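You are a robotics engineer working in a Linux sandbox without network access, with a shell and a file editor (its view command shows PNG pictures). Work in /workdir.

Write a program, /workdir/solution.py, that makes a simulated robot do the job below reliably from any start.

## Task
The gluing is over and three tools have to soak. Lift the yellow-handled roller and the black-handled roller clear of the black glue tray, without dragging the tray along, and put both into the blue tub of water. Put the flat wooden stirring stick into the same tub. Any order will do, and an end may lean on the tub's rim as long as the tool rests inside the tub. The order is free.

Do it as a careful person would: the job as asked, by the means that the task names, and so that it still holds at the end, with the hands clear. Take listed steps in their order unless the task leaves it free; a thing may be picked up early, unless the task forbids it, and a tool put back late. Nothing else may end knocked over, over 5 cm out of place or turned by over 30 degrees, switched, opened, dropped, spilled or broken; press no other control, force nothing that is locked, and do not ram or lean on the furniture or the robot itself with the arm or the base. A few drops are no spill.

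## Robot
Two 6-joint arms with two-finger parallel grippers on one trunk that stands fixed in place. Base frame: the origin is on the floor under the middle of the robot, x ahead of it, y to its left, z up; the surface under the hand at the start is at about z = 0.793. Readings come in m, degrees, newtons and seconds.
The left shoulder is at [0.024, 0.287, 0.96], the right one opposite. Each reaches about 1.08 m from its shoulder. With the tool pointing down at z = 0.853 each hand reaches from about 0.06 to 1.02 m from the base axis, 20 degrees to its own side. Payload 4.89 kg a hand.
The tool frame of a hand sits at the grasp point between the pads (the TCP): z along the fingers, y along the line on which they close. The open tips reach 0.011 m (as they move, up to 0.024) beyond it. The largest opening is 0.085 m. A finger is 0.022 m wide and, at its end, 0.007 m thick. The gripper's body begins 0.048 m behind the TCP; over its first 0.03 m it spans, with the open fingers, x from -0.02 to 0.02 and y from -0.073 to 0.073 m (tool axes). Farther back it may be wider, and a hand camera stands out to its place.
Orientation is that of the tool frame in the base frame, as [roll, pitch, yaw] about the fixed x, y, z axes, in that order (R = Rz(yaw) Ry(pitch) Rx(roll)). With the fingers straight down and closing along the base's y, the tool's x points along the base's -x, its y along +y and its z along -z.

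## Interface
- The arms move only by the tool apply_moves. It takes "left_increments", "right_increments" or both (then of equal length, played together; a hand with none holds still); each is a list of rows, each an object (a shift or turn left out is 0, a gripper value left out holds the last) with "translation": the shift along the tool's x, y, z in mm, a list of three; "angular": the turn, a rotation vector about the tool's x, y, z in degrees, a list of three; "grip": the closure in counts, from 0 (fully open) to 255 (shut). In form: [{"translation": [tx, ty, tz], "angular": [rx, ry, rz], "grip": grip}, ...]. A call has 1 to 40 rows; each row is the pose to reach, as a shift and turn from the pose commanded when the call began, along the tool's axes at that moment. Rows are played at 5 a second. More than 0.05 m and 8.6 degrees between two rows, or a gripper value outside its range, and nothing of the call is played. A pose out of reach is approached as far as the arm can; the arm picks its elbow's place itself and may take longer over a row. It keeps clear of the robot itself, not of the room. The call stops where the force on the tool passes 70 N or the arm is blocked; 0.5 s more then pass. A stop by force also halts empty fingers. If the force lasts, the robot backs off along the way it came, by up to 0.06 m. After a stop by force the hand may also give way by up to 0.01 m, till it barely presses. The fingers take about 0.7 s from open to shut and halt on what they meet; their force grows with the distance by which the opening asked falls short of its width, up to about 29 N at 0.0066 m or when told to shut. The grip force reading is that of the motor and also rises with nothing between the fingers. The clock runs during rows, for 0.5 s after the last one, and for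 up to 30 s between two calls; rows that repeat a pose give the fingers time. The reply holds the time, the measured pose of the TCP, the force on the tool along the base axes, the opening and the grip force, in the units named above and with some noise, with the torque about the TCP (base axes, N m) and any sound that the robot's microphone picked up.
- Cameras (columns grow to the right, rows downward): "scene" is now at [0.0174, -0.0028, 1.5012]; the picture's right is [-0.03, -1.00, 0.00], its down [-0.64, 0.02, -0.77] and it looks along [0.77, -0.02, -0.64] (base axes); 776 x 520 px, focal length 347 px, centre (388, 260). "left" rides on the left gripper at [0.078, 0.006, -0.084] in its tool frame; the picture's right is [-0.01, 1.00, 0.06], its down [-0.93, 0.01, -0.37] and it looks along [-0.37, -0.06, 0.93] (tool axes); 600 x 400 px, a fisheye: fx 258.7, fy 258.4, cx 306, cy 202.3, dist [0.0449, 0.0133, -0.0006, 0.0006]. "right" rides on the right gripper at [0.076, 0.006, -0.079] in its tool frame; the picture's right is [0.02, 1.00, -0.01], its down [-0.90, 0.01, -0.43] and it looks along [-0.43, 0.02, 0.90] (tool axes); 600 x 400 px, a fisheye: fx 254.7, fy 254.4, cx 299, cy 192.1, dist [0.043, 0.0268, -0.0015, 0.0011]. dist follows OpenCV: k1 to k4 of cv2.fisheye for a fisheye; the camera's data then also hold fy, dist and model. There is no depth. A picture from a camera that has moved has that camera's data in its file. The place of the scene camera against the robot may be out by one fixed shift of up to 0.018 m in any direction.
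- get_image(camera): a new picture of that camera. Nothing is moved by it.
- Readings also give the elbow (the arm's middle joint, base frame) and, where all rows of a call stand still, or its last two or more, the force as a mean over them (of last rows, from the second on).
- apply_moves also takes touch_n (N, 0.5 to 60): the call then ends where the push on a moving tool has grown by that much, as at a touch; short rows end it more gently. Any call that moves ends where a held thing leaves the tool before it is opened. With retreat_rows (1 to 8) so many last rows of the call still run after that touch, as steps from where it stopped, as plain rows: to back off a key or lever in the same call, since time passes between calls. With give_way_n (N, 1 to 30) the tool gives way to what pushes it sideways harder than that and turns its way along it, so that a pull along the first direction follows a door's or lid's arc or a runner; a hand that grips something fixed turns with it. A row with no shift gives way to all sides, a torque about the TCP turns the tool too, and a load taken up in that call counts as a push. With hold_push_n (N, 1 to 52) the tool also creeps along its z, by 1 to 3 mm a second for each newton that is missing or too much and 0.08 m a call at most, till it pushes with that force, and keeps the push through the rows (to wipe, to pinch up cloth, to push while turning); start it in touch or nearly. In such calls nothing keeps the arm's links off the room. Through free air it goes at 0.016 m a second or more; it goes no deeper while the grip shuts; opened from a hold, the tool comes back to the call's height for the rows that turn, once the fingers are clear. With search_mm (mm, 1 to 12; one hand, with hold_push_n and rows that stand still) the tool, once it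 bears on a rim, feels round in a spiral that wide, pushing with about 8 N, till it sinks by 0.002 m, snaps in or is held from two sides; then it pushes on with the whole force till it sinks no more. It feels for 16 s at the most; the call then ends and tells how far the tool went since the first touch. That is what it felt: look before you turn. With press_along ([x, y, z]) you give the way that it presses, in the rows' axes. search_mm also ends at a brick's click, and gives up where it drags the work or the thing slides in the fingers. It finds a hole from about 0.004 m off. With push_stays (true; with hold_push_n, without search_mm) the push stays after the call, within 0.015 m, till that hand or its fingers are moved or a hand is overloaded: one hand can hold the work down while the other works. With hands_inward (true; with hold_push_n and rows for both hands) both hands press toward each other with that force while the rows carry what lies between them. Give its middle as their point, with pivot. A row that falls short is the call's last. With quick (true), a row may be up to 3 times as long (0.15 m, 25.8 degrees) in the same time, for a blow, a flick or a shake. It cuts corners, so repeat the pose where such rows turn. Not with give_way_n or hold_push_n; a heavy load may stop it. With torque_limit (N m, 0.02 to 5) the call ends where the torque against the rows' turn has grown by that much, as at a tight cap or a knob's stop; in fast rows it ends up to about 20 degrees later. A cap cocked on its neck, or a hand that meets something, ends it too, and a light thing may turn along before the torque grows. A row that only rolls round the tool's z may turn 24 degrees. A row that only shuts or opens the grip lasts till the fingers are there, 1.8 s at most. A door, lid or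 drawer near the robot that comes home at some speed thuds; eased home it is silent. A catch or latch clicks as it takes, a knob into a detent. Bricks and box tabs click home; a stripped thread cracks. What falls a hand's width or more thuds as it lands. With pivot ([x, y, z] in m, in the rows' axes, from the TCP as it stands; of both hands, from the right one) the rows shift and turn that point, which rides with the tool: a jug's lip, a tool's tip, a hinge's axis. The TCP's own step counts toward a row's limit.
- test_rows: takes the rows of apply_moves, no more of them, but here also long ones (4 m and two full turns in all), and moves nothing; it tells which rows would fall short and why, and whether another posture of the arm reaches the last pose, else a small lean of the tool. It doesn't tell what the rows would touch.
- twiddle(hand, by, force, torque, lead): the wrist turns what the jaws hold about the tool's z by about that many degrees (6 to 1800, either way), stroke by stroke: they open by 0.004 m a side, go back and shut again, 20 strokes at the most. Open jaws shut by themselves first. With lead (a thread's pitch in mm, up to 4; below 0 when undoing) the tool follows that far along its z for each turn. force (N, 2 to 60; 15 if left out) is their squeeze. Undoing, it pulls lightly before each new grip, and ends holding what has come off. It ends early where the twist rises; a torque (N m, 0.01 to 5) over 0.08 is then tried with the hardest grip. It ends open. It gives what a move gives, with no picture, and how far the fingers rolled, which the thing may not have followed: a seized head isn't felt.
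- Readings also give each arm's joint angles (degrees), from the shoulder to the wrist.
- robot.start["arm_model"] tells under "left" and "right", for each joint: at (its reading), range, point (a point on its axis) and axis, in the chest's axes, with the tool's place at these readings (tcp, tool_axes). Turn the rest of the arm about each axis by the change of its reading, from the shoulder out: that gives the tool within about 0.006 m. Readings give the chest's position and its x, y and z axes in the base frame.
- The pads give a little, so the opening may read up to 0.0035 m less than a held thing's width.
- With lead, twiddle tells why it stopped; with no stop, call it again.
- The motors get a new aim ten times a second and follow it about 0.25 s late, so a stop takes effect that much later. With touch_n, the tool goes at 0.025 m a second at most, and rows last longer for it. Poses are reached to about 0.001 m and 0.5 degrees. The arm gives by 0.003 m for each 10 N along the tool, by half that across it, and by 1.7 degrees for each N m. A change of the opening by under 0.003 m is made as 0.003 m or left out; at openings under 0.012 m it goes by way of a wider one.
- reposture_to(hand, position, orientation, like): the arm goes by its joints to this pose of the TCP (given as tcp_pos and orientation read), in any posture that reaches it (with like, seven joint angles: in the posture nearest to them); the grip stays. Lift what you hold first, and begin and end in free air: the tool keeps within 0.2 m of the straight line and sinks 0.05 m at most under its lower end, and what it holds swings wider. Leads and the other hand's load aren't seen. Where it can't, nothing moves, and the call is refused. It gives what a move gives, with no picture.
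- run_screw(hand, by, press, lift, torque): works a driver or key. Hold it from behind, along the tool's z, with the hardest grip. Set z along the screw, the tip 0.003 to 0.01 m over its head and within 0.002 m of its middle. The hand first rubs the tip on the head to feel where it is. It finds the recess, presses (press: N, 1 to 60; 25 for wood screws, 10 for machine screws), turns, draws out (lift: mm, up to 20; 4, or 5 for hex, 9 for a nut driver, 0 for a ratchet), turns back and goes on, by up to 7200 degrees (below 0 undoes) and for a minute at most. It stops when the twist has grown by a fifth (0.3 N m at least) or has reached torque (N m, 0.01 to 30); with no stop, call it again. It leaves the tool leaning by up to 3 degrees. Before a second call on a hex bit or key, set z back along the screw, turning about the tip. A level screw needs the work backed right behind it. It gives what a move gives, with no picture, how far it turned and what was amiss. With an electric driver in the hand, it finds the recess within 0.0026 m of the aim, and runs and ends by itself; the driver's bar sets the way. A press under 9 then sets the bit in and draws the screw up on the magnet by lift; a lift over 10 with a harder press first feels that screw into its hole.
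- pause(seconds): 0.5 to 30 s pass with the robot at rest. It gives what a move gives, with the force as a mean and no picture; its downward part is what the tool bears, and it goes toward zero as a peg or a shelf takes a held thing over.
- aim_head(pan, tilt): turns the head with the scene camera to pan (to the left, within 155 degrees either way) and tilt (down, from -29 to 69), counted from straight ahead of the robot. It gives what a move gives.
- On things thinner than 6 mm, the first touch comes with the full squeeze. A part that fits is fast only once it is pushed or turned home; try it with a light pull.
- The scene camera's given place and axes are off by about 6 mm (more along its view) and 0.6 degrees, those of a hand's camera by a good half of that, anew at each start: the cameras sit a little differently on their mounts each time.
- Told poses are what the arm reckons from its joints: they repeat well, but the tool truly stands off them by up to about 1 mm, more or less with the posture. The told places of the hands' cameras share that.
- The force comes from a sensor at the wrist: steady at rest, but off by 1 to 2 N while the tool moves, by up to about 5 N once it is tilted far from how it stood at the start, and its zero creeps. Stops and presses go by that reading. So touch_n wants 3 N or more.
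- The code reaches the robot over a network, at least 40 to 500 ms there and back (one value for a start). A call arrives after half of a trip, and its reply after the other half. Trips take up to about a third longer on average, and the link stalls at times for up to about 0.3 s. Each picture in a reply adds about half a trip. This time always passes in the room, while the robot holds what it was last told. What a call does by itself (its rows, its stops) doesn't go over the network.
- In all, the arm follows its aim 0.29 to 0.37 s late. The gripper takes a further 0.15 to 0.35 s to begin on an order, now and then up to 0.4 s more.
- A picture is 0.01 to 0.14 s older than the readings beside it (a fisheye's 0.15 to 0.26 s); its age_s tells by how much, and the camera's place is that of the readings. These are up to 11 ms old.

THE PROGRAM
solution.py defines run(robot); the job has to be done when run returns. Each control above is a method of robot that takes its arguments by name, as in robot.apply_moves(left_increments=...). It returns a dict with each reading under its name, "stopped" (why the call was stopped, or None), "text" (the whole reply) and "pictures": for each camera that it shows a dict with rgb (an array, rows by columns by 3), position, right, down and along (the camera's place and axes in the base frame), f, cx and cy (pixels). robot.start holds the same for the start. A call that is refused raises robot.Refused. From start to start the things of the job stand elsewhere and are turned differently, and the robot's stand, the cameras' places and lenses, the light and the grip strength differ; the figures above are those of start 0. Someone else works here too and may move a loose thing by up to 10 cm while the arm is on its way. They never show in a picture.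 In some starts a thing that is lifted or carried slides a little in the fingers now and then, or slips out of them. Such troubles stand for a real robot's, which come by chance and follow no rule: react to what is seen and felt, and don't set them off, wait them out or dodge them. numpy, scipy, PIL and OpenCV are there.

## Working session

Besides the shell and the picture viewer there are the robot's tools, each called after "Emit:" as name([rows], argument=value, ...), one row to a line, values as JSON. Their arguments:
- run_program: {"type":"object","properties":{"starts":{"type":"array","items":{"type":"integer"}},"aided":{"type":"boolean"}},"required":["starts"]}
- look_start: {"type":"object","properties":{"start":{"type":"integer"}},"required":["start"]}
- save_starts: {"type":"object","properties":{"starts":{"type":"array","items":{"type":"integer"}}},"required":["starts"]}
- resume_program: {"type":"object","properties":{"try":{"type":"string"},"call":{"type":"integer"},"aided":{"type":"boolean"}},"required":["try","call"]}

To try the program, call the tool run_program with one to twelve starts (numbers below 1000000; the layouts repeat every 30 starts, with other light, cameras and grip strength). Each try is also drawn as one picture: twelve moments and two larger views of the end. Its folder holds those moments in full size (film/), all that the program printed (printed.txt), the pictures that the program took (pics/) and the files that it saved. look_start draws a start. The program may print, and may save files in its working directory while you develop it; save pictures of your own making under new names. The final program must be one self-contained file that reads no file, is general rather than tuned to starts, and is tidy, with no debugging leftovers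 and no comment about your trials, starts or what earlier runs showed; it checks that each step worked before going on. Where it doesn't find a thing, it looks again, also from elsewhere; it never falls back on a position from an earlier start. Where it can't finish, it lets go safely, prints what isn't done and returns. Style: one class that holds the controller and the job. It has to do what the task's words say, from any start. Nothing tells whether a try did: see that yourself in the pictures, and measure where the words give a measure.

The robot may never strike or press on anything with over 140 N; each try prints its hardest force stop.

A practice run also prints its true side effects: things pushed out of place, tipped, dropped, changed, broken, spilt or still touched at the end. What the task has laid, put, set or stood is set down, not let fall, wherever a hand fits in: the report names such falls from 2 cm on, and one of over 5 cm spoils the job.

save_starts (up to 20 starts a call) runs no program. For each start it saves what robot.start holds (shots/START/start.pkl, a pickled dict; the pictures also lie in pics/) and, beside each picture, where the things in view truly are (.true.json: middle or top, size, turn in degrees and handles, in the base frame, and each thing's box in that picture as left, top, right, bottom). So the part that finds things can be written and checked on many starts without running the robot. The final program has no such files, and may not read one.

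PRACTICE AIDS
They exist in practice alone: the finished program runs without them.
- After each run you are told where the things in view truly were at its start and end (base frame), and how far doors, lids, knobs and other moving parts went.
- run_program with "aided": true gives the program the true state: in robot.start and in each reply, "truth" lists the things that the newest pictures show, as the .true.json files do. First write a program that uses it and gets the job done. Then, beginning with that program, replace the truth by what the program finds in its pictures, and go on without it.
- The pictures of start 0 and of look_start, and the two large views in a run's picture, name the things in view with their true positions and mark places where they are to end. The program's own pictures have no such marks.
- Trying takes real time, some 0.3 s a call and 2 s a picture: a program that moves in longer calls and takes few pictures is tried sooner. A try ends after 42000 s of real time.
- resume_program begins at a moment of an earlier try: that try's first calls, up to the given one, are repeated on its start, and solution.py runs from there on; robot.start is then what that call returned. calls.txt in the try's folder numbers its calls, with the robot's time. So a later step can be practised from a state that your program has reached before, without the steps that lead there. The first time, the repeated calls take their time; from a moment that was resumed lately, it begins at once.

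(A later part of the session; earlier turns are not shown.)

View /workdir/dev/m1.png

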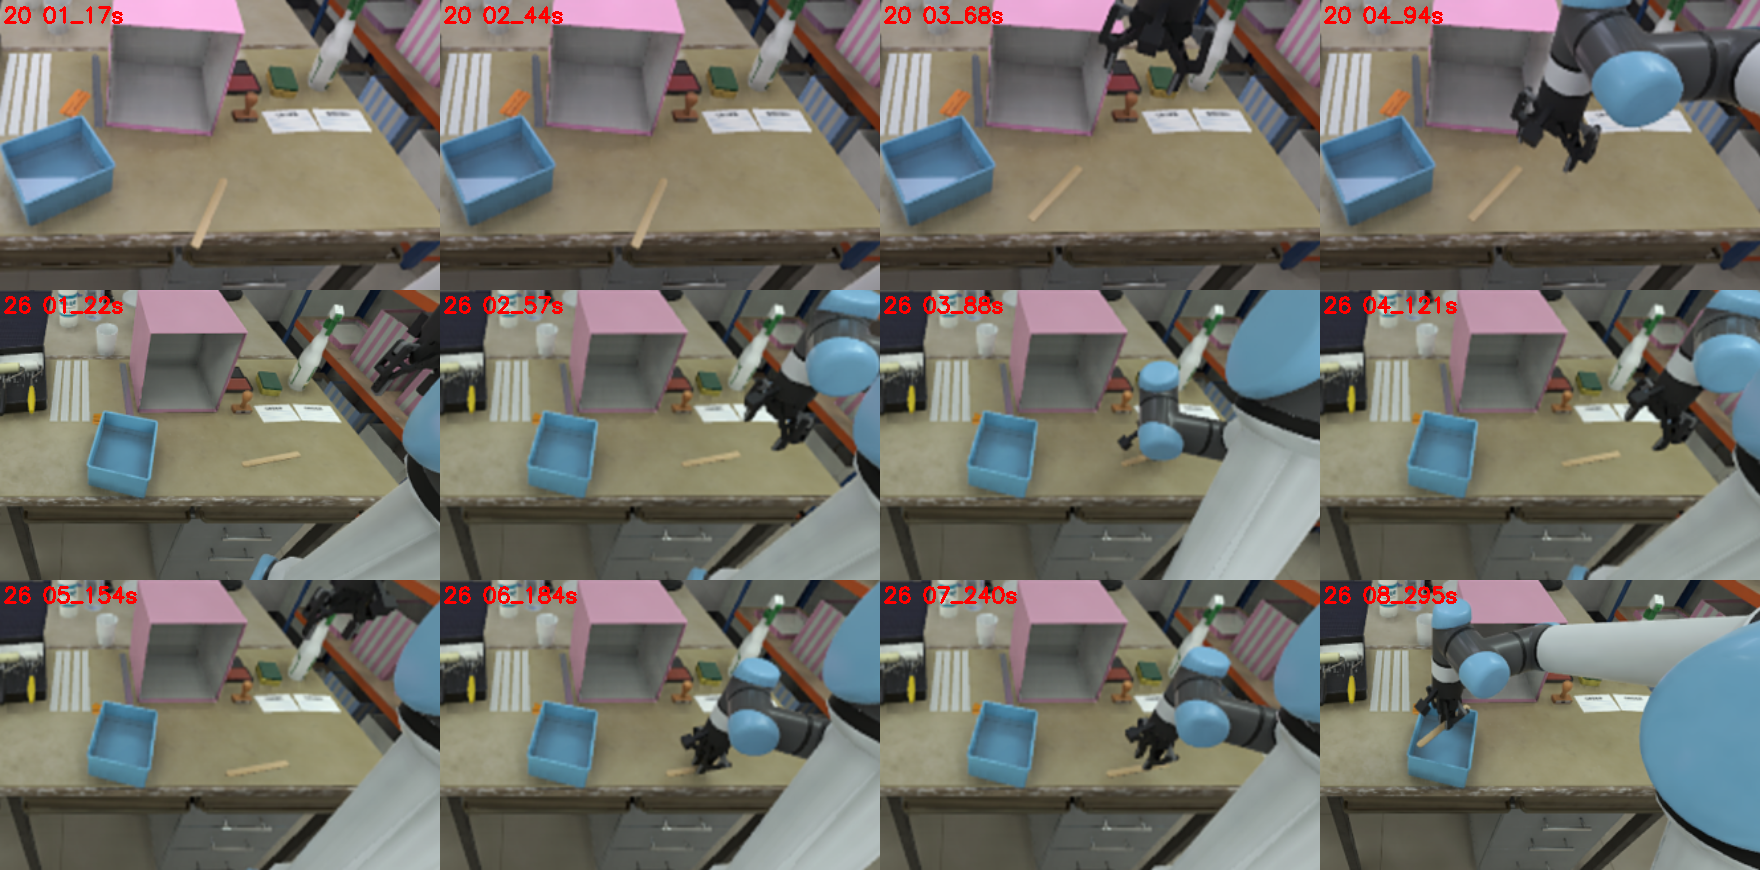

